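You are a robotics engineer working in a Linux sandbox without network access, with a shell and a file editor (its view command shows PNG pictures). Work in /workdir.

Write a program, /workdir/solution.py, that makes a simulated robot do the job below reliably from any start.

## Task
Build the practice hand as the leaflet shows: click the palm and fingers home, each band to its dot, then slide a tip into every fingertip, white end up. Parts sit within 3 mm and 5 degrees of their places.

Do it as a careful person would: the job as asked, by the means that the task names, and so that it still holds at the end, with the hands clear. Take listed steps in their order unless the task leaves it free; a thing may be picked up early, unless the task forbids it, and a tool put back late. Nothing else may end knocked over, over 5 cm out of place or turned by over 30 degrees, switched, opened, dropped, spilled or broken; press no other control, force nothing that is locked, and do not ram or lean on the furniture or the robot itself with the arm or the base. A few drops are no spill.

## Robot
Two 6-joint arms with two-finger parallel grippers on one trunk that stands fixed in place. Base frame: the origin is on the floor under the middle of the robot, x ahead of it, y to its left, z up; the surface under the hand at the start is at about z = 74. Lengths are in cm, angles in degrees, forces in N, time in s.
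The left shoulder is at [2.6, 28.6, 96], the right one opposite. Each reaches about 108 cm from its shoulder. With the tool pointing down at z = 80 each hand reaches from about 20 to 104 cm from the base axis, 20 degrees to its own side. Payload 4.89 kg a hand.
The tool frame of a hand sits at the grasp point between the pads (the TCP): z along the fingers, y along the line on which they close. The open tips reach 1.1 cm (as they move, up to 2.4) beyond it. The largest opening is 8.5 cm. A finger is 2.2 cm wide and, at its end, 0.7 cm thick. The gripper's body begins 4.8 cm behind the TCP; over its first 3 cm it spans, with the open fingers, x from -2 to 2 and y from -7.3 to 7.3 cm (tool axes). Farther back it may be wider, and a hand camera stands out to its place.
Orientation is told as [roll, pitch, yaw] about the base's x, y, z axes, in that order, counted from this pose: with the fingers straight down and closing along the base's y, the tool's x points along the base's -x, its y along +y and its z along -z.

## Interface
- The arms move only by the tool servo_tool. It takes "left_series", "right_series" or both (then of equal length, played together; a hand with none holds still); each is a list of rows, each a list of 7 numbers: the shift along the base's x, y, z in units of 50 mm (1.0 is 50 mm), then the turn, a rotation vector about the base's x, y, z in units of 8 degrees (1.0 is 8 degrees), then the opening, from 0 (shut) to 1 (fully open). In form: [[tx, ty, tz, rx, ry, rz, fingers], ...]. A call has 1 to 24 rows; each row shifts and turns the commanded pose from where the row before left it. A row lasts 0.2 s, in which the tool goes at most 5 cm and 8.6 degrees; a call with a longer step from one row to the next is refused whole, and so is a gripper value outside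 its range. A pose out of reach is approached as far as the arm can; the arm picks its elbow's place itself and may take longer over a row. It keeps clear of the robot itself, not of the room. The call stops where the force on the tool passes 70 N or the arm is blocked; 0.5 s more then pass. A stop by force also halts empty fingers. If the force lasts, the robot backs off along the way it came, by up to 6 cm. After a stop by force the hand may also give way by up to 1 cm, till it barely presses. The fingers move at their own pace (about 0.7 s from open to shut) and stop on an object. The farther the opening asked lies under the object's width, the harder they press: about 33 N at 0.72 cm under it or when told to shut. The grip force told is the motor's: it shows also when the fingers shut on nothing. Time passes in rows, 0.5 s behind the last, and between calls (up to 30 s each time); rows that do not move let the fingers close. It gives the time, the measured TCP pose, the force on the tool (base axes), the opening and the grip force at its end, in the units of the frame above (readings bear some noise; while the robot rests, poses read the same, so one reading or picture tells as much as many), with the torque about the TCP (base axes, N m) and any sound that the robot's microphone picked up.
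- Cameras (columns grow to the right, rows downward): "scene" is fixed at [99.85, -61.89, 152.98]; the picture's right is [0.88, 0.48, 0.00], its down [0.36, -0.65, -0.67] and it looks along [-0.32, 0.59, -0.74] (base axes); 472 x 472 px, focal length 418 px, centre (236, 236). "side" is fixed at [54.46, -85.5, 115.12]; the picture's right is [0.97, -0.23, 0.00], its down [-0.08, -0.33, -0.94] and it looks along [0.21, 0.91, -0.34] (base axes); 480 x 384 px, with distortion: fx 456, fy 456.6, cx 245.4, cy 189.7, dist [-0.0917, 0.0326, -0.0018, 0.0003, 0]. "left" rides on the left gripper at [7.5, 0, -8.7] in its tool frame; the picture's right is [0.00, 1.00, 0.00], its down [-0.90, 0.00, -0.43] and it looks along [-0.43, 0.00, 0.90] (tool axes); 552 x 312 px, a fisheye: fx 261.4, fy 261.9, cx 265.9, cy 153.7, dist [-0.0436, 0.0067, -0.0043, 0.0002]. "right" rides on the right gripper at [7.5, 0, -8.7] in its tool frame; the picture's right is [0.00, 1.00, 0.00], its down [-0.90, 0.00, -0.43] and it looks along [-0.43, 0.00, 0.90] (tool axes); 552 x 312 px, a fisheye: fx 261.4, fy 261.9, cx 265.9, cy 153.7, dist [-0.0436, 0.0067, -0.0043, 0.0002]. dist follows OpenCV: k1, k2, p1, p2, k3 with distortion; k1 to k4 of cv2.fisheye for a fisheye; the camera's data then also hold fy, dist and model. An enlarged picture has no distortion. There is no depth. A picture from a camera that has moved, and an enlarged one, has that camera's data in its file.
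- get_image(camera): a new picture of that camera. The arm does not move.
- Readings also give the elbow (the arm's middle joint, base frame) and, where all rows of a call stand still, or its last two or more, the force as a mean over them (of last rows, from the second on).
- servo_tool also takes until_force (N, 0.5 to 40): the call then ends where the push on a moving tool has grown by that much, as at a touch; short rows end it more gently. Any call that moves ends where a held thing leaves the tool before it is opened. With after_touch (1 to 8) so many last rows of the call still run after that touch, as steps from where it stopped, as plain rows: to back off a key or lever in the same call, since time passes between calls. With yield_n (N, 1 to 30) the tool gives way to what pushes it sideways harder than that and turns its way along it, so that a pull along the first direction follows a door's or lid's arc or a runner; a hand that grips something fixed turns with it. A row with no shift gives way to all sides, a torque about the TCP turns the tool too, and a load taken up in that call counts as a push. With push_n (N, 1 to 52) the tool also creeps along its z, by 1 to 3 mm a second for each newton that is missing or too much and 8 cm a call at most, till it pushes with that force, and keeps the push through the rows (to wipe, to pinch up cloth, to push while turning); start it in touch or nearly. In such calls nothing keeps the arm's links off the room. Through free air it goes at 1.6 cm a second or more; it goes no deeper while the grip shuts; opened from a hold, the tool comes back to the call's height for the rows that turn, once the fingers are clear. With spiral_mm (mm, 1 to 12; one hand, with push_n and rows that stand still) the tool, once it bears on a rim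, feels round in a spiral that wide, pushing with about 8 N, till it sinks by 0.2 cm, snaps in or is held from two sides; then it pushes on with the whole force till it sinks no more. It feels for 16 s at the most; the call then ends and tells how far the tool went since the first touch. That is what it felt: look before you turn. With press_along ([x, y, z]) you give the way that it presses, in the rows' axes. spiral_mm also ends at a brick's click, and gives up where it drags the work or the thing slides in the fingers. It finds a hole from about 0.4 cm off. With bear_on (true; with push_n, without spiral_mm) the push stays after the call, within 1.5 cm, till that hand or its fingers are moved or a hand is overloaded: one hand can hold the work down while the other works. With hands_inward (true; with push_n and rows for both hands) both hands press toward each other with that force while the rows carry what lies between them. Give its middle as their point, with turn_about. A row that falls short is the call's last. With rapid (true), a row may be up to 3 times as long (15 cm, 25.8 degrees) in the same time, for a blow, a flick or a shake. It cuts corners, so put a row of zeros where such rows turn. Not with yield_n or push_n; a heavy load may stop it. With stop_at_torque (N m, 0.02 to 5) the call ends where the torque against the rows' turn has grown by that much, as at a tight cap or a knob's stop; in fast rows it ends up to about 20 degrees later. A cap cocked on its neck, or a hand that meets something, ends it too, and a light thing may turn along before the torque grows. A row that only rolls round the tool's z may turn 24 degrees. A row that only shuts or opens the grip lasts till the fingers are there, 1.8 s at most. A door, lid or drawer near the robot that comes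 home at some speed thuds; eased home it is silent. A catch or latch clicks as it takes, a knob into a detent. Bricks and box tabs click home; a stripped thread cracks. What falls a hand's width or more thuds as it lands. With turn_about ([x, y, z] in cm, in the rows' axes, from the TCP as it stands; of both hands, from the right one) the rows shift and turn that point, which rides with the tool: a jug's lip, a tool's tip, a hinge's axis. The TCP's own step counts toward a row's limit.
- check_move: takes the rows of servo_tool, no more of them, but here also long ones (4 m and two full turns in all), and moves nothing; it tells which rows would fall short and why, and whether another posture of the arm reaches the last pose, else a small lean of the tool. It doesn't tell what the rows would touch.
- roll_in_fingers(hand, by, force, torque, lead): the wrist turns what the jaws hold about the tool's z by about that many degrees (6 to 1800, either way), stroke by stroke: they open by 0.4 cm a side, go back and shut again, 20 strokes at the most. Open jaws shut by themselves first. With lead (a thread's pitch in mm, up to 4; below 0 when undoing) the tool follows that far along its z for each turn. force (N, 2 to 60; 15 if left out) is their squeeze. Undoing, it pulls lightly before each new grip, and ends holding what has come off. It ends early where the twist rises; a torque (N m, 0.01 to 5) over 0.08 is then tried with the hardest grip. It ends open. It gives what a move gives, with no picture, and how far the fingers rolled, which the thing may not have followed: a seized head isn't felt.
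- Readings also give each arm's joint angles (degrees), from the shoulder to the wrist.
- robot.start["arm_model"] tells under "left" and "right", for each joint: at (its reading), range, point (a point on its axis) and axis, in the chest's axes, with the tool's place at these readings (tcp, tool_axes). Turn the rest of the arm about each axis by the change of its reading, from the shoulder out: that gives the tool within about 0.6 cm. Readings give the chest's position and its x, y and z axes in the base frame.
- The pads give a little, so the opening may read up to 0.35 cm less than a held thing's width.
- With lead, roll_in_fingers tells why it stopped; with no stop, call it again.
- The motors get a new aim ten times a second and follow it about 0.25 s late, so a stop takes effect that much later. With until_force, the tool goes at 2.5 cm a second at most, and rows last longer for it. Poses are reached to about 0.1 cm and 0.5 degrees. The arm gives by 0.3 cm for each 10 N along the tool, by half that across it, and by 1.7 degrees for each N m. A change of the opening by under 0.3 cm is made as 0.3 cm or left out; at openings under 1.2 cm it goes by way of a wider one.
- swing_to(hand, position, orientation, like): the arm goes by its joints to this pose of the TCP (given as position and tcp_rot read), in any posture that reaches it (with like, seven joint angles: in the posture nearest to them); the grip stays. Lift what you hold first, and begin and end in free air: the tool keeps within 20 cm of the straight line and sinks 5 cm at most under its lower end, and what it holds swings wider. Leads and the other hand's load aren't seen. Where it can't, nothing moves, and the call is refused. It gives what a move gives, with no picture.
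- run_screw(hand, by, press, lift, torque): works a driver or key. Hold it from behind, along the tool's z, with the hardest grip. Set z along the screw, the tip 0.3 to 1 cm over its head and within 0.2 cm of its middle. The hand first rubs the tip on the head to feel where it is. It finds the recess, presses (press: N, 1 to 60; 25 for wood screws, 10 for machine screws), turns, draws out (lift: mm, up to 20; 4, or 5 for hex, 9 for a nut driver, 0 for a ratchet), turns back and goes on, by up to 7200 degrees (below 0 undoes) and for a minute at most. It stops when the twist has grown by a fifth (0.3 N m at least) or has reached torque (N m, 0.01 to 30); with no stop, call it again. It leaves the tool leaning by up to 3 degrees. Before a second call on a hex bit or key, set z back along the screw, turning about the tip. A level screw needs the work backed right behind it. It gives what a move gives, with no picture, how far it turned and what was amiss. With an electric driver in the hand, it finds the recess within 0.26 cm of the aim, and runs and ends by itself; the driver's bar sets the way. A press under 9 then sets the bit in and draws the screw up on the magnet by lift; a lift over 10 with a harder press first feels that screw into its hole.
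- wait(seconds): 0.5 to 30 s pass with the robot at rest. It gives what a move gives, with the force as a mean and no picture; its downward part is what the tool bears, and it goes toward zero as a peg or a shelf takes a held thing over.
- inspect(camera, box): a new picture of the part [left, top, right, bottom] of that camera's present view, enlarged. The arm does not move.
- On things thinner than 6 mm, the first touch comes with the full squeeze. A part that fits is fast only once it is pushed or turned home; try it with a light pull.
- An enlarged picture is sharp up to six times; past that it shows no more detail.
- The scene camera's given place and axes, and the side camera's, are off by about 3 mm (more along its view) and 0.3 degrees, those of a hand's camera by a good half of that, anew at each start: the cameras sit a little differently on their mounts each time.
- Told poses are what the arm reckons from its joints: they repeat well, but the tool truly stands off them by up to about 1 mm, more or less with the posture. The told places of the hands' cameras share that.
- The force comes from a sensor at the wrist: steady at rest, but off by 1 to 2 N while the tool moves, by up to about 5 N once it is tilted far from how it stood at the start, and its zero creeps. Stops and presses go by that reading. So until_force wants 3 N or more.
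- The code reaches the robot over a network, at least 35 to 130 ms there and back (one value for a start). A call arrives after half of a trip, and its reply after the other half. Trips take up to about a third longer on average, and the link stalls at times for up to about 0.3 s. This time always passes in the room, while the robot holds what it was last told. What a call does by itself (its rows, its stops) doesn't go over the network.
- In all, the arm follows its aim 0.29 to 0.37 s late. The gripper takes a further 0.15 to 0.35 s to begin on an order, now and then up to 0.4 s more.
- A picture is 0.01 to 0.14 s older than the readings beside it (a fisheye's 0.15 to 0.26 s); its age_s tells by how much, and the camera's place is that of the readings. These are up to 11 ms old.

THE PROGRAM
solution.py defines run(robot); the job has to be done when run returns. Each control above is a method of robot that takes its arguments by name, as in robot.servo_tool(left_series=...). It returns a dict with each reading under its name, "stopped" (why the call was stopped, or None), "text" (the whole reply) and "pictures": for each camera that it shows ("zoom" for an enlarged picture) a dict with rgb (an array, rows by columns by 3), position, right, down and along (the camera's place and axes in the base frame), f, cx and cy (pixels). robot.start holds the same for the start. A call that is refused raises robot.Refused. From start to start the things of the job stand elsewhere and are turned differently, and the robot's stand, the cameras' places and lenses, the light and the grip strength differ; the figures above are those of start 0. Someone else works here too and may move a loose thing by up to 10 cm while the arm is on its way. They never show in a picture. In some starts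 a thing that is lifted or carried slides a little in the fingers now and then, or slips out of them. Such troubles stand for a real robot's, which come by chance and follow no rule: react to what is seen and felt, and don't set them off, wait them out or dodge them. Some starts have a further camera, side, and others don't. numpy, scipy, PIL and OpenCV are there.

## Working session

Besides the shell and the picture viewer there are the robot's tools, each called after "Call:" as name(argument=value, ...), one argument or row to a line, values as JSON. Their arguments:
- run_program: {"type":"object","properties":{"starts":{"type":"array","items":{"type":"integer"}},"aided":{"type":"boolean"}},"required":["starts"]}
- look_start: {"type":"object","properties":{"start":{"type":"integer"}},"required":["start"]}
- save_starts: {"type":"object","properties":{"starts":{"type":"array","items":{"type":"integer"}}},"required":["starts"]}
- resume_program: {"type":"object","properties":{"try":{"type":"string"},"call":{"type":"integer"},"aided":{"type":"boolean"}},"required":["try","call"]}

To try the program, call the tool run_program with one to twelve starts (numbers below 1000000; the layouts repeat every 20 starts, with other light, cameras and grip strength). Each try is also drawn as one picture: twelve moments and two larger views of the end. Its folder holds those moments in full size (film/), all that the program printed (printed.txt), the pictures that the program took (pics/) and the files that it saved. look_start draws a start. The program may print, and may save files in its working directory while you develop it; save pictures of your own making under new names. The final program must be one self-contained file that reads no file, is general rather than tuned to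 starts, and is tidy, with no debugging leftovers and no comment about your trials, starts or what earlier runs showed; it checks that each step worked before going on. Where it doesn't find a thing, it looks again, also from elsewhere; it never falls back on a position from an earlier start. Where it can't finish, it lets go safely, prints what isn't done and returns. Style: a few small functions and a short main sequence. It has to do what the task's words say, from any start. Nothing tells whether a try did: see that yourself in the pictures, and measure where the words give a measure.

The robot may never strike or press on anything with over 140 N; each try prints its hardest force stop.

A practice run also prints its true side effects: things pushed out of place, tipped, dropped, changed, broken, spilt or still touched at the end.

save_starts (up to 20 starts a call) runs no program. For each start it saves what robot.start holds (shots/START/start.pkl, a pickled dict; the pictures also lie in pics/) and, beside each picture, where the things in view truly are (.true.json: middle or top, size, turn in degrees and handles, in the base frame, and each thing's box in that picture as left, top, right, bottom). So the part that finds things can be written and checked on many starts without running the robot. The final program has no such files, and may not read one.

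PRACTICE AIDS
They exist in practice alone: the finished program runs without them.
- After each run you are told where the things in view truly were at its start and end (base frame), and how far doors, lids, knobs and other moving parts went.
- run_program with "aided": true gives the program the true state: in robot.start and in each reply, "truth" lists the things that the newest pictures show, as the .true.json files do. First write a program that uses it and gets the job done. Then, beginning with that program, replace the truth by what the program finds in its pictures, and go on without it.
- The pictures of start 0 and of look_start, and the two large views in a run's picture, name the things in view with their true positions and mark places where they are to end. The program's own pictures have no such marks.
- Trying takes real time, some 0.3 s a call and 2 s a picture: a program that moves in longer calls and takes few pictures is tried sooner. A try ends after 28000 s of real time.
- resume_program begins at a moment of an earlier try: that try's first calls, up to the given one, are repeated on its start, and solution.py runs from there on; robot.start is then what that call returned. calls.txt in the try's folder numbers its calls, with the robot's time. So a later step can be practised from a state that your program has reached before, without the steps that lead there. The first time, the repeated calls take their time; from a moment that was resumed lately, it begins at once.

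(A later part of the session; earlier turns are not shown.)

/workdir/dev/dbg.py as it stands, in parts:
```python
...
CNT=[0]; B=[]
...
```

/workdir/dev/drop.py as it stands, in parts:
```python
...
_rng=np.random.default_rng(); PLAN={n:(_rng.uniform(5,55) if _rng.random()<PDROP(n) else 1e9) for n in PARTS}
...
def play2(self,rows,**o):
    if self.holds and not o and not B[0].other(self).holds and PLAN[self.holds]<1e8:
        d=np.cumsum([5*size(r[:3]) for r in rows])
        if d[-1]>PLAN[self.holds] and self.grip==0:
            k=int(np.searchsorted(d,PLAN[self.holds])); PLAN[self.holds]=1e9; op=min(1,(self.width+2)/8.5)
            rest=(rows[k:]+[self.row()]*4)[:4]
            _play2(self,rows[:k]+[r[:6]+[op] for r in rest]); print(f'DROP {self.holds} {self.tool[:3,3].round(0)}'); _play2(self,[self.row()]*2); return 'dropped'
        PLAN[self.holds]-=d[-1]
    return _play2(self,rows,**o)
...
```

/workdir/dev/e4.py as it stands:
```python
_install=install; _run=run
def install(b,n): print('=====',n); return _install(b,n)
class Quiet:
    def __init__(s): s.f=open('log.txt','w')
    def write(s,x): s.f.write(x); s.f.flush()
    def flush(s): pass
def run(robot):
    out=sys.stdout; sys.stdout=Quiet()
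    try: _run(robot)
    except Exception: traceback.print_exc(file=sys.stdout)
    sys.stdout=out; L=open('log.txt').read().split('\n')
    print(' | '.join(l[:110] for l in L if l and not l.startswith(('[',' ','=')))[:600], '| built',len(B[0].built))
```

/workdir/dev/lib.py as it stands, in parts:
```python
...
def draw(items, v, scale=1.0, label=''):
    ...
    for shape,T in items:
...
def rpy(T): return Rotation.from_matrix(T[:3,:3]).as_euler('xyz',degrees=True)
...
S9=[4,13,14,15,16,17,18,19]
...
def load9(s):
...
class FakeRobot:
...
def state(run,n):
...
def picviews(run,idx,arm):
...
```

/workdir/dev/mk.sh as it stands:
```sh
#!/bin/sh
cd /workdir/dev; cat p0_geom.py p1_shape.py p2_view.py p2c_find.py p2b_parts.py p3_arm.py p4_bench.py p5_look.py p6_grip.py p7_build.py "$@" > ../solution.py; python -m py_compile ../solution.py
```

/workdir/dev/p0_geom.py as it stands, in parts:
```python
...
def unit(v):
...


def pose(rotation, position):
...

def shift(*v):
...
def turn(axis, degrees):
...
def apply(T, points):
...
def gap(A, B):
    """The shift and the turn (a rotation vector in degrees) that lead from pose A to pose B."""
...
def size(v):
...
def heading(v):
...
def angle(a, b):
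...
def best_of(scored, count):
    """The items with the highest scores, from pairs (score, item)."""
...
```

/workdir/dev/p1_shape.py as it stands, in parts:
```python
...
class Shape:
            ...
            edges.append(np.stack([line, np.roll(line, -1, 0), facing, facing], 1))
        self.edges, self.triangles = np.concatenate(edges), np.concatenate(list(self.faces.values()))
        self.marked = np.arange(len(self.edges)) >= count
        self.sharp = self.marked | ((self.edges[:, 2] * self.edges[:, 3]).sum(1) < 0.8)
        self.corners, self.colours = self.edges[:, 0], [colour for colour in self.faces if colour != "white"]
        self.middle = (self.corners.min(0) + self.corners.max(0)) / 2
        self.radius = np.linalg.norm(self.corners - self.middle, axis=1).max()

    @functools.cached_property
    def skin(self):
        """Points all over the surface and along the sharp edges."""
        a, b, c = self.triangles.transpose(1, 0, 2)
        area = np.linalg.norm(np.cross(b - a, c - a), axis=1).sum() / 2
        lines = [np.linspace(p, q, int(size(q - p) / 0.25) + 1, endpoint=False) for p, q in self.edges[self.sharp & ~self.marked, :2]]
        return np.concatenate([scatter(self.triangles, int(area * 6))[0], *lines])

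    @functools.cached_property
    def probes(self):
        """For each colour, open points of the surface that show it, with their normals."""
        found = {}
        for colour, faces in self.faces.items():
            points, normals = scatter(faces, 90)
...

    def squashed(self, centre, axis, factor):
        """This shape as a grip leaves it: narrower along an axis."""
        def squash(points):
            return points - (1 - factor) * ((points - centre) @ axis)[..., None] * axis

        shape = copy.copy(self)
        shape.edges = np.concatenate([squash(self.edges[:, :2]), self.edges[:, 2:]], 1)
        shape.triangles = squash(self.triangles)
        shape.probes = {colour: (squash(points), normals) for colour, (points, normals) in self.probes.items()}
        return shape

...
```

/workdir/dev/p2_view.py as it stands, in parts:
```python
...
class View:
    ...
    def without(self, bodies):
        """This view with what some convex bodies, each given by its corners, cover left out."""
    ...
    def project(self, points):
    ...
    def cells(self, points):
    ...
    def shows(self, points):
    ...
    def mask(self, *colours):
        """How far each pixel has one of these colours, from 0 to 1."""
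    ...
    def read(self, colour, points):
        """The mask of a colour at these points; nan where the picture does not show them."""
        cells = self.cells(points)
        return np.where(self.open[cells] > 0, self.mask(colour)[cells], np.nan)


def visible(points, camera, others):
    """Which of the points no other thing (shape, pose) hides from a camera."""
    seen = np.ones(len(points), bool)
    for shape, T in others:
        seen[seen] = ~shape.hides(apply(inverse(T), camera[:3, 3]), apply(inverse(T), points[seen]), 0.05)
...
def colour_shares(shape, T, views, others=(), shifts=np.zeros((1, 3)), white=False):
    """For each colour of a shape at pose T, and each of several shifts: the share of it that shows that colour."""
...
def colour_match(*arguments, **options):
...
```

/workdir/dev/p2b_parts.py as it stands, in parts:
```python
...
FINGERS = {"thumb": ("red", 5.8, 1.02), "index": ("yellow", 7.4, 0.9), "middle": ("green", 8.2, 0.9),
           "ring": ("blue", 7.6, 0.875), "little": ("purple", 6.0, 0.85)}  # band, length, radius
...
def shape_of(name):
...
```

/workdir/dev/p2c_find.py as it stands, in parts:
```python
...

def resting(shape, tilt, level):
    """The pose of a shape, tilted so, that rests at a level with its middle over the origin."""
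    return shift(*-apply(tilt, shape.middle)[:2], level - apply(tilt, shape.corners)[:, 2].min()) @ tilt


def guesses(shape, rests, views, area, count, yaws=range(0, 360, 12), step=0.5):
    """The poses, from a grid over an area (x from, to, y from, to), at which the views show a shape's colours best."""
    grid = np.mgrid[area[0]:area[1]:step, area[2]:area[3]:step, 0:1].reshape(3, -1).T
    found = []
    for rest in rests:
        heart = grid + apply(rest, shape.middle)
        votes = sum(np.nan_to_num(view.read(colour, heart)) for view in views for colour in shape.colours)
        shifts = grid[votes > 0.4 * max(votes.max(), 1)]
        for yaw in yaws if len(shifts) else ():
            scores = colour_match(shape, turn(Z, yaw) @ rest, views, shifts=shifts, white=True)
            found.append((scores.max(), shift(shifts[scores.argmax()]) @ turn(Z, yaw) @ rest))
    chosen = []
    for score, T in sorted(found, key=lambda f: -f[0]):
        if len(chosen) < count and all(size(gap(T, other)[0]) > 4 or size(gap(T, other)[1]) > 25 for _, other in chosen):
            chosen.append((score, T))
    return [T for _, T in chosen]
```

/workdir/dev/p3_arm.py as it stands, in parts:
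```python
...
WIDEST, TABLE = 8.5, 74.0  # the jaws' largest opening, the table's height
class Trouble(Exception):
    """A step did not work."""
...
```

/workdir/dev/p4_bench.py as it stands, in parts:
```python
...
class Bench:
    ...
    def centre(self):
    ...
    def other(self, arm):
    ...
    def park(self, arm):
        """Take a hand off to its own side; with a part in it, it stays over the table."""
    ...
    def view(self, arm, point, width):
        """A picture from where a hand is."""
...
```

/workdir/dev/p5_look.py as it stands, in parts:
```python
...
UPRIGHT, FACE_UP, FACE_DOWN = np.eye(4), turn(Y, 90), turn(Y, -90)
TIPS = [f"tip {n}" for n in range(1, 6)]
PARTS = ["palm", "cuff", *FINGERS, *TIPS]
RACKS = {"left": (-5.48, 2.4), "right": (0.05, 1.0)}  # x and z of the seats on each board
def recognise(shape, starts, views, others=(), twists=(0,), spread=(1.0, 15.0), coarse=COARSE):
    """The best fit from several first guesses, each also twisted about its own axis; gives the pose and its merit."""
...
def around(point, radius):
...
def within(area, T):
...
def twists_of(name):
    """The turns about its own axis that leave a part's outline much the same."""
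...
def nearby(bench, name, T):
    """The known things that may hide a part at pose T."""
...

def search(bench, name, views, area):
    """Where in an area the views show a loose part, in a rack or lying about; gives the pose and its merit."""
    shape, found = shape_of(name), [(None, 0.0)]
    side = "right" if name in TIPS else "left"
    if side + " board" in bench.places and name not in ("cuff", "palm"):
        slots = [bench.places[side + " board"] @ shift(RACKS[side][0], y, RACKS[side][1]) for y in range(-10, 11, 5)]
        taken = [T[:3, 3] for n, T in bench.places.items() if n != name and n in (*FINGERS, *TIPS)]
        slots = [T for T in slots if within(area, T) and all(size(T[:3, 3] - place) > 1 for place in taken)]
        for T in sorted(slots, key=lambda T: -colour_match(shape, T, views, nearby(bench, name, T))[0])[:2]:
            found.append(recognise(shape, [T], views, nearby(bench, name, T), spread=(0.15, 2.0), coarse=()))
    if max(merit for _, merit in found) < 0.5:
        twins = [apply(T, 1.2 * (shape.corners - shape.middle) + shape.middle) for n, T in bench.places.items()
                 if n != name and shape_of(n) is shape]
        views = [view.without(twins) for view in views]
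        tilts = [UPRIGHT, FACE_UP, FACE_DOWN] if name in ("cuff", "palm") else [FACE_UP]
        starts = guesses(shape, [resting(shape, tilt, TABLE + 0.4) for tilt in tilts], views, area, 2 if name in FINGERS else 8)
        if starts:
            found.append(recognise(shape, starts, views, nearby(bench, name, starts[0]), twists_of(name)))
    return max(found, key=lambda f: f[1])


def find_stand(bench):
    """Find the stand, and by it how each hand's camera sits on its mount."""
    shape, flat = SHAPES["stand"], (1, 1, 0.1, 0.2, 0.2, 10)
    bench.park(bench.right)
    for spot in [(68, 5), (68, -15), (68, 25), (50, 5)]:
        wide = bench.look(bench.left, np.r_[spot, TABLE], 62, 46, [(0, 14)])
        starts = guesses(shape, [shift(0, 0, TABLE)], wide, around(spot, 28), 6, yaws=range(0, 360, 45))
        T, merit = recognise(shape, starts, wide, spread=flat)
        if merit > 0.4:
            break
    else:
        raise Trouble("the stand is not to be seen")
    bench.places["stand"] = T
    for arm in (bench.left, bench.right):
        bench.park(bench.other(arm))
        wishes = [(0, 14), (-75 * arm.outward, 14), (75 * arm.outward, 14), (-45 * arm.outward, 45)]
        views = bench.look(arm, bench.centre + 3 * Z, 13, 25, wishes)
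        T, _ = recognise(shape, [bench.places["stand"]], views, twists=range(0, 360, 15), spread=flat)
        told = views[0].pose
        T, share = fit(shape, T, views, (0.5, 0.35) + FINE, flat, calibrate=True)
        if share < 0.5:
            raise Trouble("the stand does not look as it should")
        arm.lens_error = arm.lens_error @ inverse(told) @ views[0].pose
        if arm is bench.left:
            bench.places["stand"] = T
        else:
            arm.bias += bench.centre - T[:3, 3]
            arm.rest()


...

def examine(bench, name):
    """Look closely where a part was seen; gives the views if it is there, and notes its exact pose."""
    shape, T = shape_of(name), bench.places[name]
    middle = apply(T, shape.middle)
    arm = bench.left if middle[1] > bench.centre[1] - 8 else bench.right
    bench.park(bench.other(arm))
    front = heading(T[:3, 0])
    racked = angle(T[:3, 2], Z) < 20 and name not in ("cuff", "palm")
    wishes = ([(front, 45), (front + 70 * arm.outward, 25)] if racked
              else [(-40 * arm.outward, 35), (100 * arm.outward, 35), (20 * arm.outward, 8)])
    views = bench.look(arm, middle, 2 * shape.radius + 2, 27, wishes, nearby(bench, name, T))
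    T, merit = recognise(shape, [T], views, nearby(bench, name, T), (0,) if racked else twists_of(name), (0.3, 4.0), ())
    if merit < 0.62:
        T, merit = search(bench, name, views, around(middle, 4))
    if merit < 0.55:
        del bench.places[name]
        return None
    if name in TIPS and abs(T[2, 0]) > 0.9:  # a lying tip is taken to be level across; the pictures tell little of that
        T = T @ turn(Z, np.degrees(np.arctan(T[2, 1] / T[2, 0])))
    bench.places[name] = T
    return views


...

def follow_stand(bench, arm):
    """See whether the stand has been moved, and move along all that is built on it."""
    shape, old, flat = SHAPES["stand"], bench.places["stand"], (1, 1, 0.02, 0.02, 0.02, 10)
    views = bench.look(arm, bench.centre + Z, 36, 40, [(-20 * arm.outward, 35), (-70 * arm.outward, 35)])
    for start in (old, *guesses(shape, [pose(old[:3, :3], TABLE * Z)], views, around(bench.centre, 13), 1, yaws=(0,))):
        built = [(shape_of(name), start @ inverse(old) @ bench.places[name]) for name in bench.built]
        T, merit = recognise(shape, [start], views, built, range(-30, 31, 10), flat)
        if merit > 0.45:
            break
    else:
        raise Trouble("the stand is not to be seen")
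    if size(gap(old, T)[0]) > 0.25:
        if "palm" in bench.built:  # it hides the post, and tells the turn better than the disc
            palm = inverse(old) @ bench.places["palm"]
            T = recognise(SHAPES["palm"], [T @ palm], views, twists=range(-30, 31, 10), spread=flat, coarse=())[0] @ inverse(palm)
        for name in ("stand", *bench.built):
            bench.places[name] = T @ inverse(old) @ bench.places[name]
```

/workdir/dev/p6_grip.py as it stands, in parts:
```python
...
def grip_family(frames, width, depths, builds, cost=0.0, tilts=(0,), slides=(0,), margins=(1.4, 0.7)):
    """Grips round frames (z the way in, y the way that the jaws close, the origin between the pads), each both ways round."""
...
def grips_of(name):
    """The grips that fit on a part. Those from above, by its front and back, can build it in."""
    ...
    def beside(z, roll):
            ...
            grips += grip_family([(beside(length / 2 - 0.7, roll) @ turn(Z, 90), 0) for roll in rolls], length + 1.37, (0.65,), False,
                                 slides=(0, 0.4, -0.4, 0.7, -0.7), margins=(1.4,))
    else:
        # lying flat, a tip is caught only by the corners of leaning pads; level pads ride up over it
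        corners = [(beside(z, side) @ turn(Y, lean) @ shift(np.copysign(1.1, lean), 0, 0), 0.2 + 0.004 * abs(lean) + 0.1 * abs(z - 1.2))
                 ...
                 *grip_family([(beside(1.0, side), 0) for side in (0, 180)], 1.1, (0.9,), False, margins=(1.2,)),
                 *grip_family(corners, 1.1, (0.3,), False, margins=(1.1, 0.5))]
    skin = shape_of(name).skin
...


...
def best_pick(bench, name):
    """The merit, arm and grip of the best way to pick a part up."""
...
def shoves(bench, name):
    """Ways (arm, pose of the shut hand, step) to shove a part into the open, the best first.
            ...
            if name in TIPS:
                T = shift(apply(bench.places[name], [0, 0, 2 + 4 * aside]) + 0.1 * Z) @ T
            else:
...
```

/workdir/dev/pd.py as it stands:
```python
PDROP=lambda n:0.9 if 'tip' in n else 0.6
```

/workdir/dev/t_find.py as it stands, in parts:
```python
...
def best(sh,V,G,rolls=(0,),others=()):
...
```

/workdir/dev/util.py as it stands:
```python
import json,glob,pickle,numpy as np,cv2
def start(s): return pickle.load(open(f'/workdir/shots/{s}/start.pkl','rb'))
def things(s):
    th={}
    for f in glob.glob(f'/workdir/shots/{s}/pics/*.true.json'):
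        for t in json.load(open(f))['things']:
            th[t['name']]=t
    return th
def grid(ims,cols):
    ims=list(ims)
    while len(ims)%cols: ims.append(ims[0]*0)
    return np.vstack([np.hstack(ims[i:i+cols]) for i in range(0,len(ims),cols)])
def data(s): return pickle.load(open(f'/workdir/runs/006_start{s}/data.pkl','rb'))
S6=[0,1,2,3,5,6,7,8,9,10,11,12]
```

```bash
cd /workdir/dev; cat t_r.py | head -40; cat mont.py; for r in 026_start64 026_start55 026_start58; do ls ../runs/$r/state*.pkl | tail -2; ls ../runs/$r/pics/*_zoom.png | wc -l; done
```

```text
from lib import *
OUT={}
for s in S9:
    L,P=load9(s); b=Bench(FakeRobot(s)); b.places={k:P[k] for k in ('stand','left board','right board')}; line=''; t=time.time()
    for V,names,side in ((L[0],PARTS[:7],1),(L[1],TIPS,-1)):
        for n in names:
            T,m=search(b,n,V,around(b.centre+[-3,30*side,0],27)); line+=f'{m:.2f} '
            if m>.4: b.places[n]=T
    for n,V in zip(PARTS,L[2:]): b.places[n]=P[n]; line+=' | %.2f'%recognise(shape_of(n),[P[n]],V,nearby(b,n,P[n]),spread=(.3,4),coarse=())[1]
    # false alarms: a tip or a finger sought where there is none
    line+='  false:'+' '.join('%.2f'%search(b,n,V,around(b.centre+[-3,30*side,0],27))[1] for n,V,side in (('tip 1',L[0],1),('index',L[1],-1),('thumb',L[1],-1),('cuff',L[1],-1)))
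    print(s,line,round(time.time()-t,1)); OUT[s]=b.places
B=pickle.load(open('board6.pkl','rb')); C=pickle.load(open('cal6.pkl','rb'))
for s in S6:
    b=Bench(FakeRobot(s)); b.places={'stand':C[s]['L'][2],'left board':B['L'][s],'right board':B['R'][s]}; th=data(s)[1]; line=''
    for n,y in zip(['index','middle','little','ring'],(-10,-5,0,10)): b.places[n]=B['L'][s]@shift(-5.48,y,2.4)
    for n,y in zip(TIPS,range(-10,11,5)): b.places[n]=B['R'][s]@shift(.05,y,1)
    for n,tn in (('palm','practice palm'),('cuff','gold wrist cuff'),('thumb','practice thumb')):
        b.places[n],m=search(b,n,views6(s,[n+str(k) for k in range(3)]),around(np.array(th[tn]['centre'])+[1,-1,0],4)); line+=f'{m:.2f} {size(apply(b.places[n],SHAPES[n].middle)-th[tn]["centre"]):.2f}; '
    print(s,line); OUT[s]=b.places
pickle.dump(OUT,open('places20.pkl','wb'))
import sys, cv2, numpy as np
out, cols, size = sys.argv[1], int(sys.argv[2]), int(sys.argv[3])
ims=[]
for f in sys.argv[4:]:
    i=cv2.imread(f); s=size/max(i.shape[:2]); i=cv2.resize(i,None,fx=s,fy=s,interpolation=cv2.INTER_AREA if s<1 else cv2.INTER_CUBIC)
    c=np.zeros((size,size,3),np.uint8); c[:i.shape[0],:i.shape[1]]=i[:size,:size]
    cv2.putText(c,f.split('/')[-1][:-4],(3,14),0,0.5,(0,255,255),1); ims.append(c)
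while len(ims)%cols: ims.append(ims[0]*0)
cv2.imwrite(out,np.vstack([np.hstack(ims[i:i+cols]) for i in range(0,len(ims),cols)]))
../runs/026_start64/state137.pkl
../runs/026_start64/state138.pkl
356
../runs/026_start55/state121.pkl
../runs/026_start55/state122.pkl
348
../runs/026_start58/state260.pkl
../runs/026_start58/state264.pkl
550
```

```bash
cd /workdir/dev; cat > /tmp/m1.py <<'E'
from lib import *
import glob
ims=[]
for run in ('026_start64','026_start55','026_start58'):
    fs=sorted(glob.glob(f'/workdir/runs/{run}/pics/*_zoom.png'),key=lambda f:int(f.split('/')[-1].split('_')[0]))
    print(run,[f.split('/')[-1][:-9] for f in fs[-30:]])
    print(cv2.imread(fs[-1]).shape)
E
cp /tmp/m1.py m1.py; python m1.py; rm m1.py
```

```text
026_start64 ['1055', '1056', '1060', '1063', '1066', '1069', '1072', '1073', '1074', '1077', '1080', '1083', '1087', '1090', '1093', '1094', '1095', '1099', '1102', '1105', '1106', '1107', '1111', '1114', '1117', '1121', '1124', '1127', '1128', '1129']
(552, 552, 3)
026_start55 ['1020', '1021', '1025', '1028', '1031', '1034', '1037', '1038', '1039', '1042', '1045', '1048', '1052', '1055', '1059', '1060', '1061', '1065', '1068', '1071', '1072', '1073', '1076', '1079', '1082', '1086', '1089', '1092', '1093', '1094']
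(552, 552, 3)
026_start58 ['1717', '1721', '1724', '1727', '1728', '1729', '1733', '1736', '1739', '1742', '1745', '1748', '1749', '1750', '1754', '1757', '1760', '1761', '1762', '1765', '1769', '1772', '1776', '1779', '1782', '1785', '1788', '1791', '1792', '1793']
(552, 552, 3)
```

```bash
cd /workdir/runs; python ../dev/mont.py ../v/a.jpg 5 300 026_start64/pics/{1066,1069,1072,1073,1074}_zoom.png 026_start55/pics/{1031,1034,1037,1038,1039}_zoom.png 026_start58/pics/{1721,1724,1727,1728,1729}_zoom.png
```

```text
(no output)
```

View /workdir/v/a.jpg

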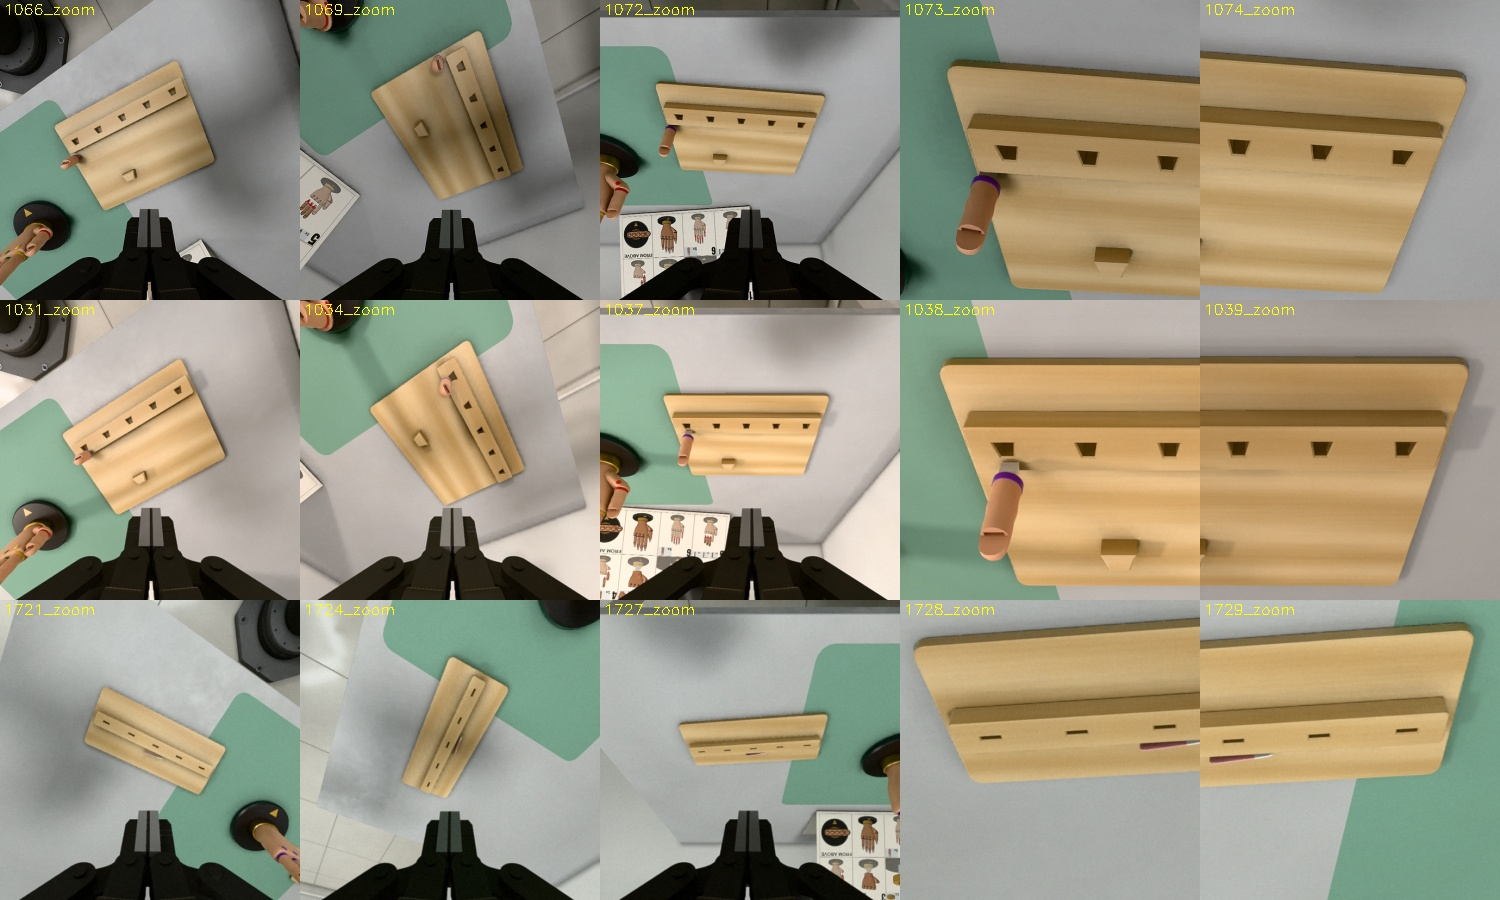

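```bash
cd /workdir/dev; cp -r /workdir/dev /tmp/dev_bak_a 2>/dev/null; python - <<'E'
import re
def sub(f,a,b):
    s=open(f).read(); assert s.count(a)==1,(f,a,s.count(a)); open(f,'w').write(s.replace(a,b))
sub('p2_view.py','''        return np.where(self.open[cells] > 0, self.mask(colour)[cells], np.nan)
''','''        return np.where(self.open[cells] > 0, self.mask(colour)[cells], np.nan)

    def nearness(self, colour, points):
        """How near to a colour the points show: 1 on it, 0 from a centimetre off."""
        pixels = cv2.distanceTransform(np.uint8(self.mask(colour) * self.open < 0.4), cv2.DIST_L2, 3)[self.cells(points)]
        return np.maximum(1 - pixels / self.focal * np.linalg.norm(points - self.pose[:3, 3], axis=1), 0) * self.shows(points)
''')
sub('p1_shape.py','''    def squashed(''','''    @functools.cached_property
    def heart(self):
        """The middle of the part that has the most telling colour."""
        return self.probes[self.colours[-1]][0].mean(0)

    def squashed(''')
s=open('p2c_find.py').read()
s=s[:s.index('def resting')]+'''def resting(shape, tilt, level):
    """The pose of a shape, tilted so, that rests at a level with its heart over the origin."""
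    return shift(*-apply(tilt, shape.heart)[:2], level - apply(tilt, shape.corners)[:, 2].min()) @ tilt


def guesses(shape, rests, views, area, count, yaws=range(0, 360, 12), step=0.5, rise=0.0):
    """The poses, from a grid over an area (x from, to, y from, to), at which the views show a shape's colours best."""
    grid = np.mgrid[area[0]:area[1]:step, area[2]:area[3]:step, 0:rise + 0.1:0.8].reshape(3, -1).T
    found = []
    for rest in rests:
        votes = sum(view.nearness(shape.colours[-1], grid + apply(rest, shape.heart)) for view in views)
        shifts = grid[votes > (0.7 if rise else 0.45) * max(votes.max(), 1)]
        for yaw in yaws if len(shifts) else ():
            scores = colour_match(shape, turn(Z, yaw) @ rest, views, shifts=shifts, white=True)
            found.append((scores.max(), shift(shifts[scores.argmax()]) @ turn(Z, yaw) @ rest))
    chosen = []
    for T in best_of(found, len(found)):
        if len(chosen) < count and all(size(gap(T, other)[0]) > 4 or size(gap(T, other)[1]) > 25 for other in chosen):
            chosen.append(T)
    return chosen
'''
open('p2c_find.py','w').write(s)
s=open('p5_look.py').read()
a=s.index('def search('); b=s.index('def find_stand(')
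s=s[:a]+'''def seats(bench, name):
    """The poses in its rack that a part may have."""
    side = "right" if name in TIPS else "left"
    if name in ("cuff", "palm") or side + " board" not in bench.places:
        return []
    taken = [T[:3, 3] for n, T in bench.places.items() if n != name and n in (*FINGERS, *TIPS)]
    slots = [bench.places[side + " board"] @ shift(RACKS[side][0], y, RACKS[side][1]) for y in range(-10, 11, 5)]
    return [T for T in slots if all(size(T[:3, 3] - place) > 1 for place in taken)]


def search(bench, name, views, area):
    """Where in an area the views show a loose part; gives the pose and its merit.
    It is sought in its rack, then lying as it mostly does, then fallen any way onto the table or what stands there."""
    shape, found = shape_of(name), [(None, 0.0)]
    slots = [(colour_match(shape, T, views, nearby(bench, name, T))[0], T) for T in seats(bench, name) if within(area, T)]
    found += [recognise(shape, [T], views, nearby(bench, name, T), spread=(0.15, 2.0), coarse=()) for T in best_of(slots, 2)]
    twins = [apply(T, 1.2 * (shape.corners - shape.middle) + shape.middle) for n, T in bench.places.items()
             if n != name and shape_of(n) is shape]
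    views = [view.without(twins) for view in views]
    usual = [UPRIGHT, FACE_UP, FACE_DOWN] if name in ("cuff", "palm") else [FACE_UP]
    rolls = range(0, 1 if name in FINGERS else 360 if name == "palm" else 180, 45)
    odd = [turn(Y, lean) @ turn(Z, roll) for lean in np.arange(0, 181, 22.5) for roll in rolls if lean % 180 or not roll]
    for tilts, level, options in [(usual, 0.4, {}), (odd, 0, dict(rise=2.4, step=max(0.5, shape.radius / 7)))]:
        if max(merit for _, merit in found) < 0.55:
            starts = guesses(shape, [resting(shape, tilt, TABLE + level) for tilt in tilts], views, area, 3 if name in FINGERS else 8, **options)
            if starts:
                found.append(recognise(shape, starts, views, nearby(bench, name, starts[0]), twists_of(name)))
    return max(found, key=lambda f: f[1])


'''+s[b:]
open('p5_look.py','w').write(s)
sub('p5_look.py','''    racked = angle(T[:3, 2], Z) < 20 and name not in ("cuff", "palm")
''','''    racked = any(size(gap(T, seat)[0]) < 0.6 and size(gap(T, seat)[1]) < 20 for seat in seats(bench, name))
''')
E
cat > t_o.py <<'E'
from lib import *
ims=[]
for run,st,name,side,off in (('026_start64',138,'little',1,26),('026_start55',122,'little',1,26),('026_start58',264,None,-1,None)):
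    b=state(run,st); arm=b.left if side>0 else b.right
    name=name or next(n for n in TIPS if n not in b.built); b.places.pop(name,None)
    import glob
    fs=sorted(glob.glob(f'/workdir/runs/{run}/pics/*_zoom.png'),key=lambda f:int(f.split('/')[-1].split('_')[0])); ids=[int(f.split('/')[-1].split('_')[0]) for f in fs]
    sets={'026_start64':[(1066,1069,1072,1073,1074),(1099,1102,1105,1106,1107)],'026_start55':[(1031,1034,1037,1038,1039),(1065,1068,1071,1072,1073)],'026_start58':[(1721,1724,1727,1728,1729),(1754,1757,1760,1761,1762)]}[run]
    for S in sets:
        V=picviews(run,[ids.index(i) for i in S],arm); t=time.time()
        T,m=search(b,name,V,around(b.centre+[-3,30*side,0],27))
        print(run,name,round(m,2),None if T is None else (apply(T,shape_of(name).middle),T[:3,2],T[:3,0]),round(time.time()-t,1))
E
python t_o.py
```

```text
026_start64 little 0.85 (array([59.705, 20.372, 78.411]), array([ 0.01 , -0.007,  1.   ]), array([-0.72 ,  0.693,  0.012])) 2.5
026_start64 little 0.81 (array([59.657, 20.444, 78.492]), array([-0.001,  0.007,  1.   ]), array([-0.929, -0.371,  0.002])) 2.4
026_start55 little 0.5 (array([66.944, 17.669, 78.254]), array([ 0.036, -0.041,  0.999]), array([-0.952, -0.306,  0.022])) 2.4
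026_start55 little 0.85 (array([65.305, 18.42 , 80.034]), array([-0.006,  0.001,  1.   ]), array([1.   , 0.003, 0.006])) 2.3
026_start58 tip 5 0.16 (array([ 69.477, -30.241,  76.858]), array([-0.009,  0.016,  1.   ]), array([0.994, 0.111, 0.007])) 2.6
026_start58 tip 5 0.74 (array([ 72.338, -30.727,  74.703]), array([ 0.222, -0.966, -0.13 ]), array([-0.394,  0.033, -0.919])) 0.4
```

```bash
cd /workdir/dev; cat > t_o2.py <<'E'
from lib import *
import glob
run='026_start58'; b=state(run,264); arm=b.right; name='tip 5'; b.places.pop(name,None); sh=shape_of(name)
fs=sorted(glob.glob(f'/workdir/runs/{run}/pics/*_zoom.png'),key=lambda f:int(f.split('/')[-1].split('_')[0])); ids=[int(f.split('/')[-1].split('_')[0]) for f in fs]
V=picviews(run,[ids.index(i) for i in (1765,1769,1772)],arm)
T,m=search(b,name,V,around([72.3,-30.7],4)); print(m,apply(T,sh.middle),T[:3,2],T[:3,0])
ims=[cv2.resize(draw([(sh,T)],v),(300,300)) for v in V]+[np.zeros((300,300,3),np.uint8)]*2
rows=[np.hstack(ims)]
W=picviews(run,[ids.index(i) for i in (1721,1724,1727,1728,1729)],arm); r1=[];r2=[]
for v in W:
    c=v.project(apply(T,sh.middle)).astype(int); h=int(v.focal*3/size(v.pose[:3,3]-T[:3,3]))
    def crop(a): a=np.pad(a,((300,300),(300,300),(0,0))); return cv2.resize(a[c[1]+300-h:c[1]+300+h,c[0]+300-h:c[0]+300+h],(300,300),interpolation=cv2.INTER_CUBIC)
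    r1.append(crop(v.image[...,::-1].clip(0,255).astype(np.uint8))); r2.append(crop((np.dstack([v.mask('white'),v.mask('skin'),v.mask('pink')])*255).astype(np.uint8)))
cv2.imwrite('/workdir/v/a.jpg',np.vstack(rows+[np.hstack(r1),np.hstack(r2)]))
print(colour_shares(sh,T,W,nearby(b,name,T),white=True).T,[colour_shares(sh,T,[w],(),white=True).T for w in W])
print(recognise(sh,[T],W,nearby(b,name,T))[1])
E
python t_o2.py
```

```text
0.6792083125528572 [ 71.446 -29.774  75.325] [-0.193  0.981  0.007] [-0.952 -0.185 -0.243]
[[0.415 0.456]] [array([[0.1  , 0.691]]), array([[0.167, 0.377]]), array([[0.052, 0.026]]), array([[0.435, 0.28 ]]), array([[0.41 , 0.261]])]
0.731789335827508
```

View /workdir/v/a.jpg

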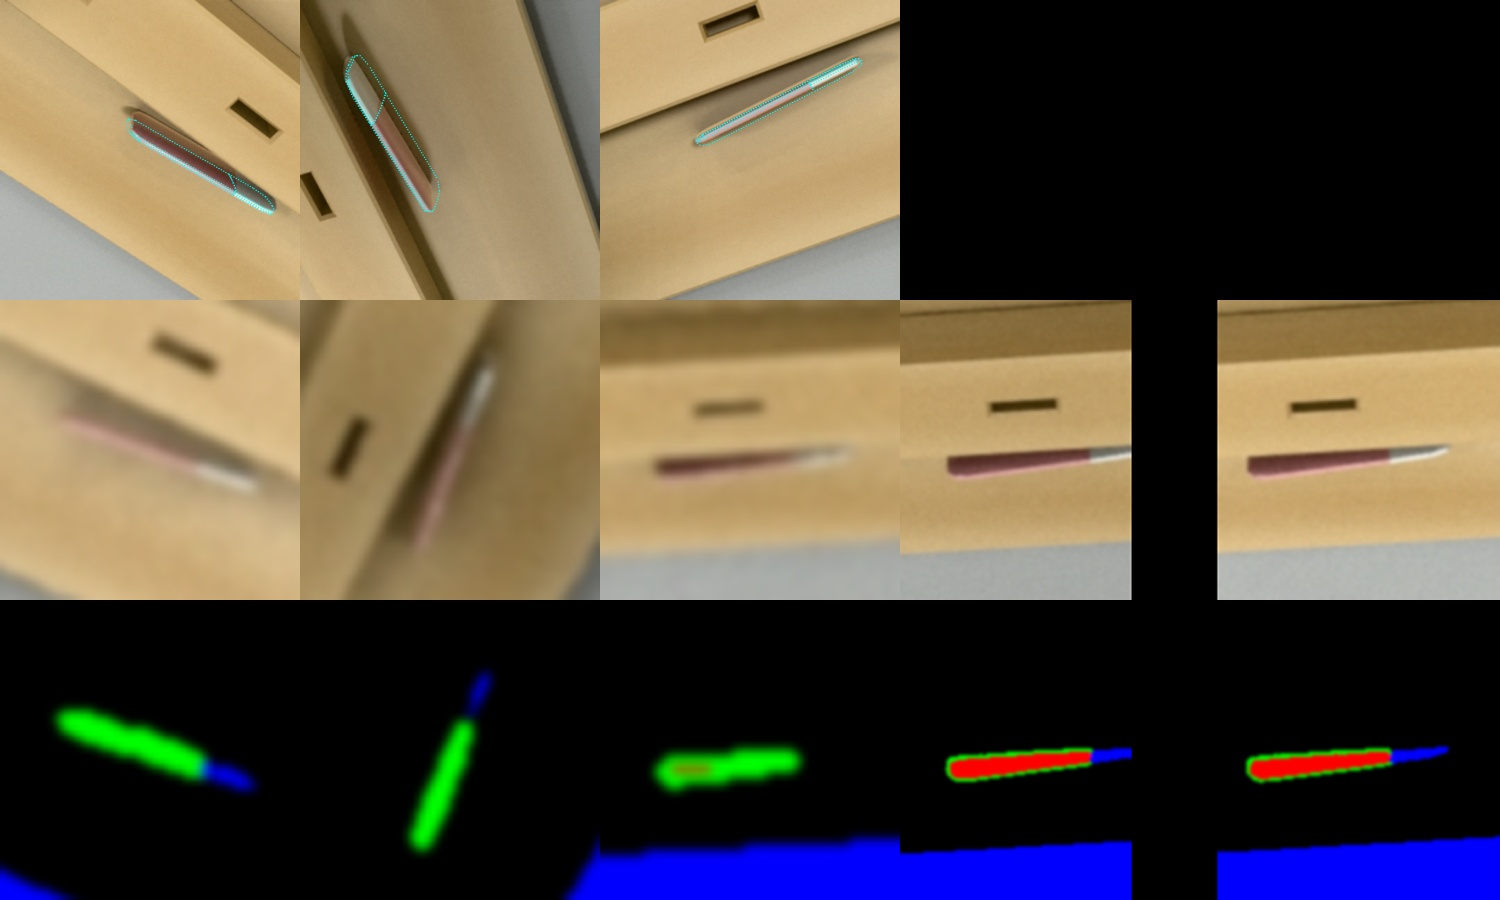

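```bash
cd /workdir/dev; cat > ed.py <<'E'
def sub(f,a,b):
    s=open(f).read(); assert s.count(a)==1,(f,a,s.count(a)); open(f,'w').write(s.replace(a,b))
def between(f,a,b,new):
    s=open(f).read(); i=s.index(a); j=s.index(b,i+1) if b else len(s); open(f,'w').write(s[:i]+new+s[j:])
E
python - <<'E'
from ed import *
between('p5_look.py','def examine(','def follow_stand(','''def close_views(bench, point, width, distance, others=(), front=None):
    """Pictures of a point by the nearer hand: from all round, or from about the front of a racked part."""
    arm = bench.left if point[1] > bench.centre[1] - 8 else bench.right
    bench.park(bench.other(arm))
    wishes = ([(-40 * arm.outward, 35), (100 * arm.outward, 35), (20 * arm.outward, 8)] if front is None
              else [(front, 45), (front + 70 * arm.outward, 25)])
    return bench.look(arm, point, width, distance, wishes, others)


def comb(bench, name, spot):
    """Look closely over a piece of the table, and note a part if it seems to be there."""
    T, merit = search(bench, name, close_views(bench, spot, 30, 32), around(spot, 12))
    if merit > 0.3:
        bench.places[name] = T


def examine(bench, name):
    """Look closely where a part was seen; tells whether it is there, and notes its exact pose."""
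    shape, T = shape_of(name), bench.places[name]
    middle, others = apply(T, shape.middle), nearby(bench, name, T)
    racked = any(size(gap(T, seat)[0]) < 0.6 and size(gap(T, seat)[1]) < 20 for seat in seats(bench, name))
    views = close_views(bench, middle, 2 * shape.radius + 2, 27, others, heading(T[:3, 0]) if racked else None)
    T, merit = recognise(shape, [T], views, others, (0,) if racked else twists_of(name), (0.3, 4.0), ())
    if merit < 0.62:
        T, merit = max([(T, merit), search(bench, name, views, around(middle, 5))], key=lambda f: f[1])
    if merit < 0.55:
        del bench.places[name]
        return False
    if name in TIPS and abs(T[2, 2]) < 0.5:  # a fallen tip is taken to lie flat or on its edge; the pictures tell little of that
        roll = (heading(T[2]) + 45) % 90 - 45
        T = T @ turn(Z, roll * (abs(roll) < 25))
    bench.places[name] = T
    return True


def find(bench, name):
    """Make sure where a loose part is: look where it was, then over the whole table, then closely piece by piece."""
    first = -1 if name in TIPS else 1
    wide = [functools.partial(survey, bench, side, [name], again) for again in (0, 1) for side in (first, 0, -first)]
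    close = [functools.partial(comb, bench, name, bench.centre + [x, first * y, 1]) for y in (20, 40, 0, -20, -40) for x in (-12, 8)]
    for look in [lambda: None, *wide[:3], *close, *wide[3:]]:
        look()
        if name in bench.places and examine(bench, name):
            return
    raise Trouble("it is not to be seen")


''')
sub('p6_grip.py','''                 *grip_family(corners, 1.1, (0.3,), False, margins=(1.1, 0.5))]''','''                 *grip_family([(beside(0.6, side), 0.1) for side in (90, 270)], 0.17, (0.25,), False, tilts=(0, 15, -15), margins=(1.15,)),
                 *grip_family(corners, 1.1, (0.3,), False, margins=(1.1, 0.5))]''')
sub('p6_grip.py','''T = shift(apply(bench.places[name], [0, 0, 2 + 4 * aside]) + 0.1 * Z) @ T''','''T = shift(apply(bench.places[name], [0, 0, 2 + 4 * aside]) + (0.1 + 0.45 * abs(bench.places[name][2, 1])) * Z) @ T''')
E
cat > /tmp/x.py <<'E'
from lib import *
import collections
print(collections.Counter((g.width,g.builds) for g in grips_of('tip 1')))
for T in (turn(Y,90)@turn(Z,14),turn(Y,90)@turn(Z,104),turn(Y,-90)@turn(Z,-14),turn(Y,100)@turn(Z,-80)):
    roll=(heading(T[2])+45)%90-45; print(roll,(T@turn(Z,roll))[2,:3])
b=state('026_start58',264); n='tip 5'; sh=shape_of(n)
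R=np.array([[-0.98,-0.193,0],[0,0,-1.],[-0.193,0.981,0]]).T; R[:,1]=np.cross(R[:,2],R[:,0]); T=pose(R,0); T=shift(np.array([71.4,-29.77,75.35])-apply(T,sh.middle))@T
for dx in (0,1,2):
    b.places[n]=shift(dx,0,0)@T; t=time.time(); m,a,g=best_pick(b,n); print(dx,m,a and a.side,g and g.width,time.time()-t)
    if not a: s=next(shoves(b,n),None); print(s and (s[0].side,s[1][:3,3],rpy(s[1]),s[2]))
E
cp /tmp/x.py x.py; python x.py; python t_r.py
```

```text
Counter({(1.1, False): 100, (0.17, True): 60, (0.17, False): 12})
-14.0 [-1. -0.  0.]
-14.0 [0. 1. 0.]
14.0 [ 1. -0.  0.]
-10.000000000000014 [ 0.    -0.985 -0.174]
0 -9 None None 1.1927430629730225
('right', array([ 71.593, -30.751,  78.229]), array([180.,   0., -90.]), array([2., 0., 0.]))
1 0.8151209267234223 right 0.17 1.165074348449707
2 1.1616494694220056 right 0.17 1.2291004657745361
4 0.71 0.83 0.86 0.83 0.86 0.87 0.87 0.85 0.85 0.87 0.86 0.82  | 0.74 | 0.87 | 0.90  false:0.34 0.13 0.00 0.13 12.8
13 0.74 0.77 0.84 0.82 0.85 0.86 0.85 0.86 0.88 0.85 0.85 0.82  | 0.73 | 0.89 | 0.80  false:0.40 0.19 0.00 0.10 11.4
14 0.79 0.85 0.89 0.86 0.86 0.88 0.87 0.84 0.84 0.82 0.83 0.79  | 0.85 | 0.91 | 0.87  false:0.36 0.11 0.00 0.22 11.0
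15 0.65 0.82 0.88 0.82 0.82 0.88 0.89 0.86 0.82 0.84 0.83 0.80  | 0.75 | 0.92 | 0.87  false:0.41 0.30 0.00 0.13 10.9
16 0.81 0.86 0.90 0.83 0.86 0.85 0.87 0.83 0.86 0.81 0.86 0.80  | 0.85 | 0.92 | 0.89  false:0.49 0.34 0.00 0.44 12.0
17 0.70 0.70 0.90 0.79 0.83 0.85 0.88 0.82 0.82 0.85 0.85 0.79  | 0.73 | 0.93 | 0.91  false:0.30 0.21 0.00 0.28 12.7
18 0.74 0.86 0.82 0.76 0.82 0.82 0.84 0.84 0.83 0.86 0.86 0.82  | 0.82 | 0.87 | 0.87  false:0.32 0.12 0.00 0.17 12.6
19 0.81 0.87 0.88 0.86 0.89 0.87 0.88 0.86 0.86 0.85 0.87 0.83  | 0.84 | 0.89 | 0.81  false:0.45 0.09 0.00 0.58 11.3
0 0.85 0.04; 0.94 0.10; 0.83 0.08; 
1 0.78 0.12; 0.88 0.06; 0.87 0.07; 
2 0.79 0.09; 0.82 0.11; 0.81 0.13; 
3 0.80 0.13; 0.93 0.12; 0.89 0.14; 
5 0.84 0.05; 0.91 0.06; 0.81 0.05; 
6 0.78 0.19; 0.91 0.21; 0.87 0.16; 
7 0.86 0.03; 0.90 0.09; 0.89 0.15; 
8 0.79 0.11; 0.90 0.14; 0.89 0.15; 
9 0.84 0.16; 0.88 0.12; 0.83 0.08; 
10 0.79 0.06; 0.89 0.06; 0.87 0.11; 
11 0.76 0.11; 0.86 0.11; 0.85 0.15; 
12 0.80 0.09; 0.88 0.14; 0.86 0.15; 
```

```bash
cd /workdir/dev; python - <<'E'
from ed import *
sub('p5_look.py','''    twins = [apply(T, 1.2 * (shape.corners - shape.middle) + shape.middle) for n, T in bench.places.items()
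             if n != name and shape_of(n) is shape]
    views = [view.without(twins) for view in views]
''','''    known = [(shape_of(n), T) for n, T in bench.places.items() if n != name and n in PARTS]
    views = [view.without([apply(T, s.corners + 0.25 * unit(s.corners - s.middle)) for s, T in known]) for view in views]
''')
E
cat > t_f.py <<'E'
from lib import *
for s in S9:
    L,P=load9(s); b=Bench(FakeRobot(s)); b.places=dict(P); line=''; t=time.time()
    for n in ('cuff','tip 1','index','palm'):
        b.places=dict(P); b.places.pop(n,None); r=[]
        for m,V in zip(PARTS,L[2:]):
            if m!=n and not (n=='index' and m=='thumb'): r.append(search(b,n,V,around(P[m][:3,3],5))[1])
        line+=f'{n} '+' '.join('%.2f'%x for x in r)+' | '
    print(s,line,round(time.time()-t,1))
E
python t_f.py; python t_r.py | head -8
```

```text
4 cuff 0.23 0.10 | tip 1 0.00 0.00 0.07 | index 0.00 0.00 | palm 0.00 0.03 |  6.6
13 cuff 0.21 0.15 | tip 1 0.00 0.00 0.13 | index 0.16 0.01 | palm 0.00 0.19 |  10.5
14 cuff 0.20 0.21 | tip 1 0.00 0.00 0.28 | index 0.02 0.00 | palm 0.00 0.07 |  7.4
15 cuff 0.01 0.01 | tip 1 0.00 0.00 0.00 | index 0.17 0.00 | palm 0.00 0.02 |  6.3
16 cuff 0.84 0.12 | tip 1 0.00 0.00 0.00 | index 0.09 0.06 | palm 0.31 0.02 |  8.5
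17 cuff 0.25 0.32 | tip 1 0.29 0.00 0.00 | index 0.30 0.02 | palm 0.02 0.01 |  9.4
18 cuff 0.01 0.17 | tip 1 0.00 0.00 0.27 | index 0.00 0.00 | palm 0.00 0.14 |  5.6
19 cuff 0.05 0.04 | tip 1 0.00 0.00 0.00 | index 0.00 0.00 | palm 0.00 0.01 |  5.1
4 0.71 0.84 0.86 0.83 0.86 0.87 0.87 0.85 0.85 0.87 0.86 0.82  | 0.74 | 0.87 | 0.90  false:0.26 0.13 0.00 0.14 11.3
13 0.74 0.77 0.84 0.82 0.85 0.86 0.85 0.86 0.88 0.85 0.85 0.82  | 0.73 | 0.89 | 0.80  false:0.00 0.19 0.00 0.13 9.2
14 0.79 0.85 0.89 0.86 0.86 0.88 0.87 0.84 0.84 0.82 0.83 0.79  | 0.85 | 0.91 | 0.87  false:0.11 0.11 0.00 0.27 10.5
15 0.65 0.82 0.88 0.82 0.82 0.88 0.89 0.86 0.82 0.84 0.83 0.80  | 0.75 | 0.92 | 0.87  false:0.00 0.30 0.00 0.14 9.1
16 0.81 0.87 0.90 0.83 0.86 0.85 0.87 0.83 0.86 0.81 0.86 0.80  | 0.85 | 0.92 | 0.89  false:0.12 0.34 0.00 0.44 10.3
17 0.70 0.70 0.90 0.79 0.83 0.85 0.88 0.82 0.82 0.85 0.85 0.79  | 0.73 | 0.93 | 0.91  false:0.20 0.21 0.00 0.33 10.5
18 0.74 0.86 0.82 0.76 0.82 0.82 0.84 0.84 0.83 0.86 0.86 0.82  | 0.82 | 0.87 | 0.87  false:0.00 0.12 0.00 0.25 9.0
19 0.81 0.87 0.88 0.86 0.89 0.87 0.88 0.86 0.86 0.85 0.87 0.83  | 0.84 | 0.89 | 0.81  false:0.00 0.09 0.00 0.48 8.1
```

```bash
cd /workdir/dev; python - <<'E'
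from ed import *
sub('drop.py',"PLAN[self.holds]=1e9; op","PLAN[self.holds]=_rng.uniform(5,55) if _rng.random()<0.35 else 1e9; op")
s=open('drop.py').read()
s+='''
_install2=install
def install(b,n):
    try: return _install2(b,n)
    except Trouble as t:
        print('FAIL',n,CNT[0])
        if n in('cuff','palm') or n in FINGERS: raise
        b.built[n]='lost'; b.places.pop(n,None)
'''
open('drop.py','w').write(s)
E
grep -n "bench.built" p*.py | cut -c1-150; ./mk.sh dbg.py e4.py pd.py drop.py
```

```text
p5_look.py:127:    known = [n for n in PARTS if n in bench.places and n not in bench.built and within(around(spot, 20), bench.places[n])]
p5_look.py:188:        built = [(shape_of(name), start @ inverse(old) @ bench.places[name]) for name in bench.built]
p5_look.py:195:        if "palm" in bench.built:  # it hides the post, and tells the turn better than the disc
p5_look.py:198:        for name in ("stand", *bench.built):
p6_grip.py:64:        base = bench.built.get(name) or next(finger for finger in TIP_ORDER if finger not in bench.built.values())
p7_build.py:305:            bench.places[name], bench.built[name] = goal, goal_of(bench, name)[1]
p7_build.py:332:    loose = [name for name in TIPS if name not in bench.built]
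p7_build.py:387:        print(f"{trouble}; not done:", ", ".join(name for name in PARTS if name not in bench.built))
```

```bash
cd /workdir/dev; sed -i "s/b.places.pop(n,None)/b.places[n]=shift(0,0,-100)/" drop.py; ./mk.sh dbg.py e4.py pd.py drop.py; du -sh /workdir/runs; df -h /workdir | tail -1
```

```text
9.4G	/workdir/runs
/dev/vda        252G   11G   71G  14% /
```

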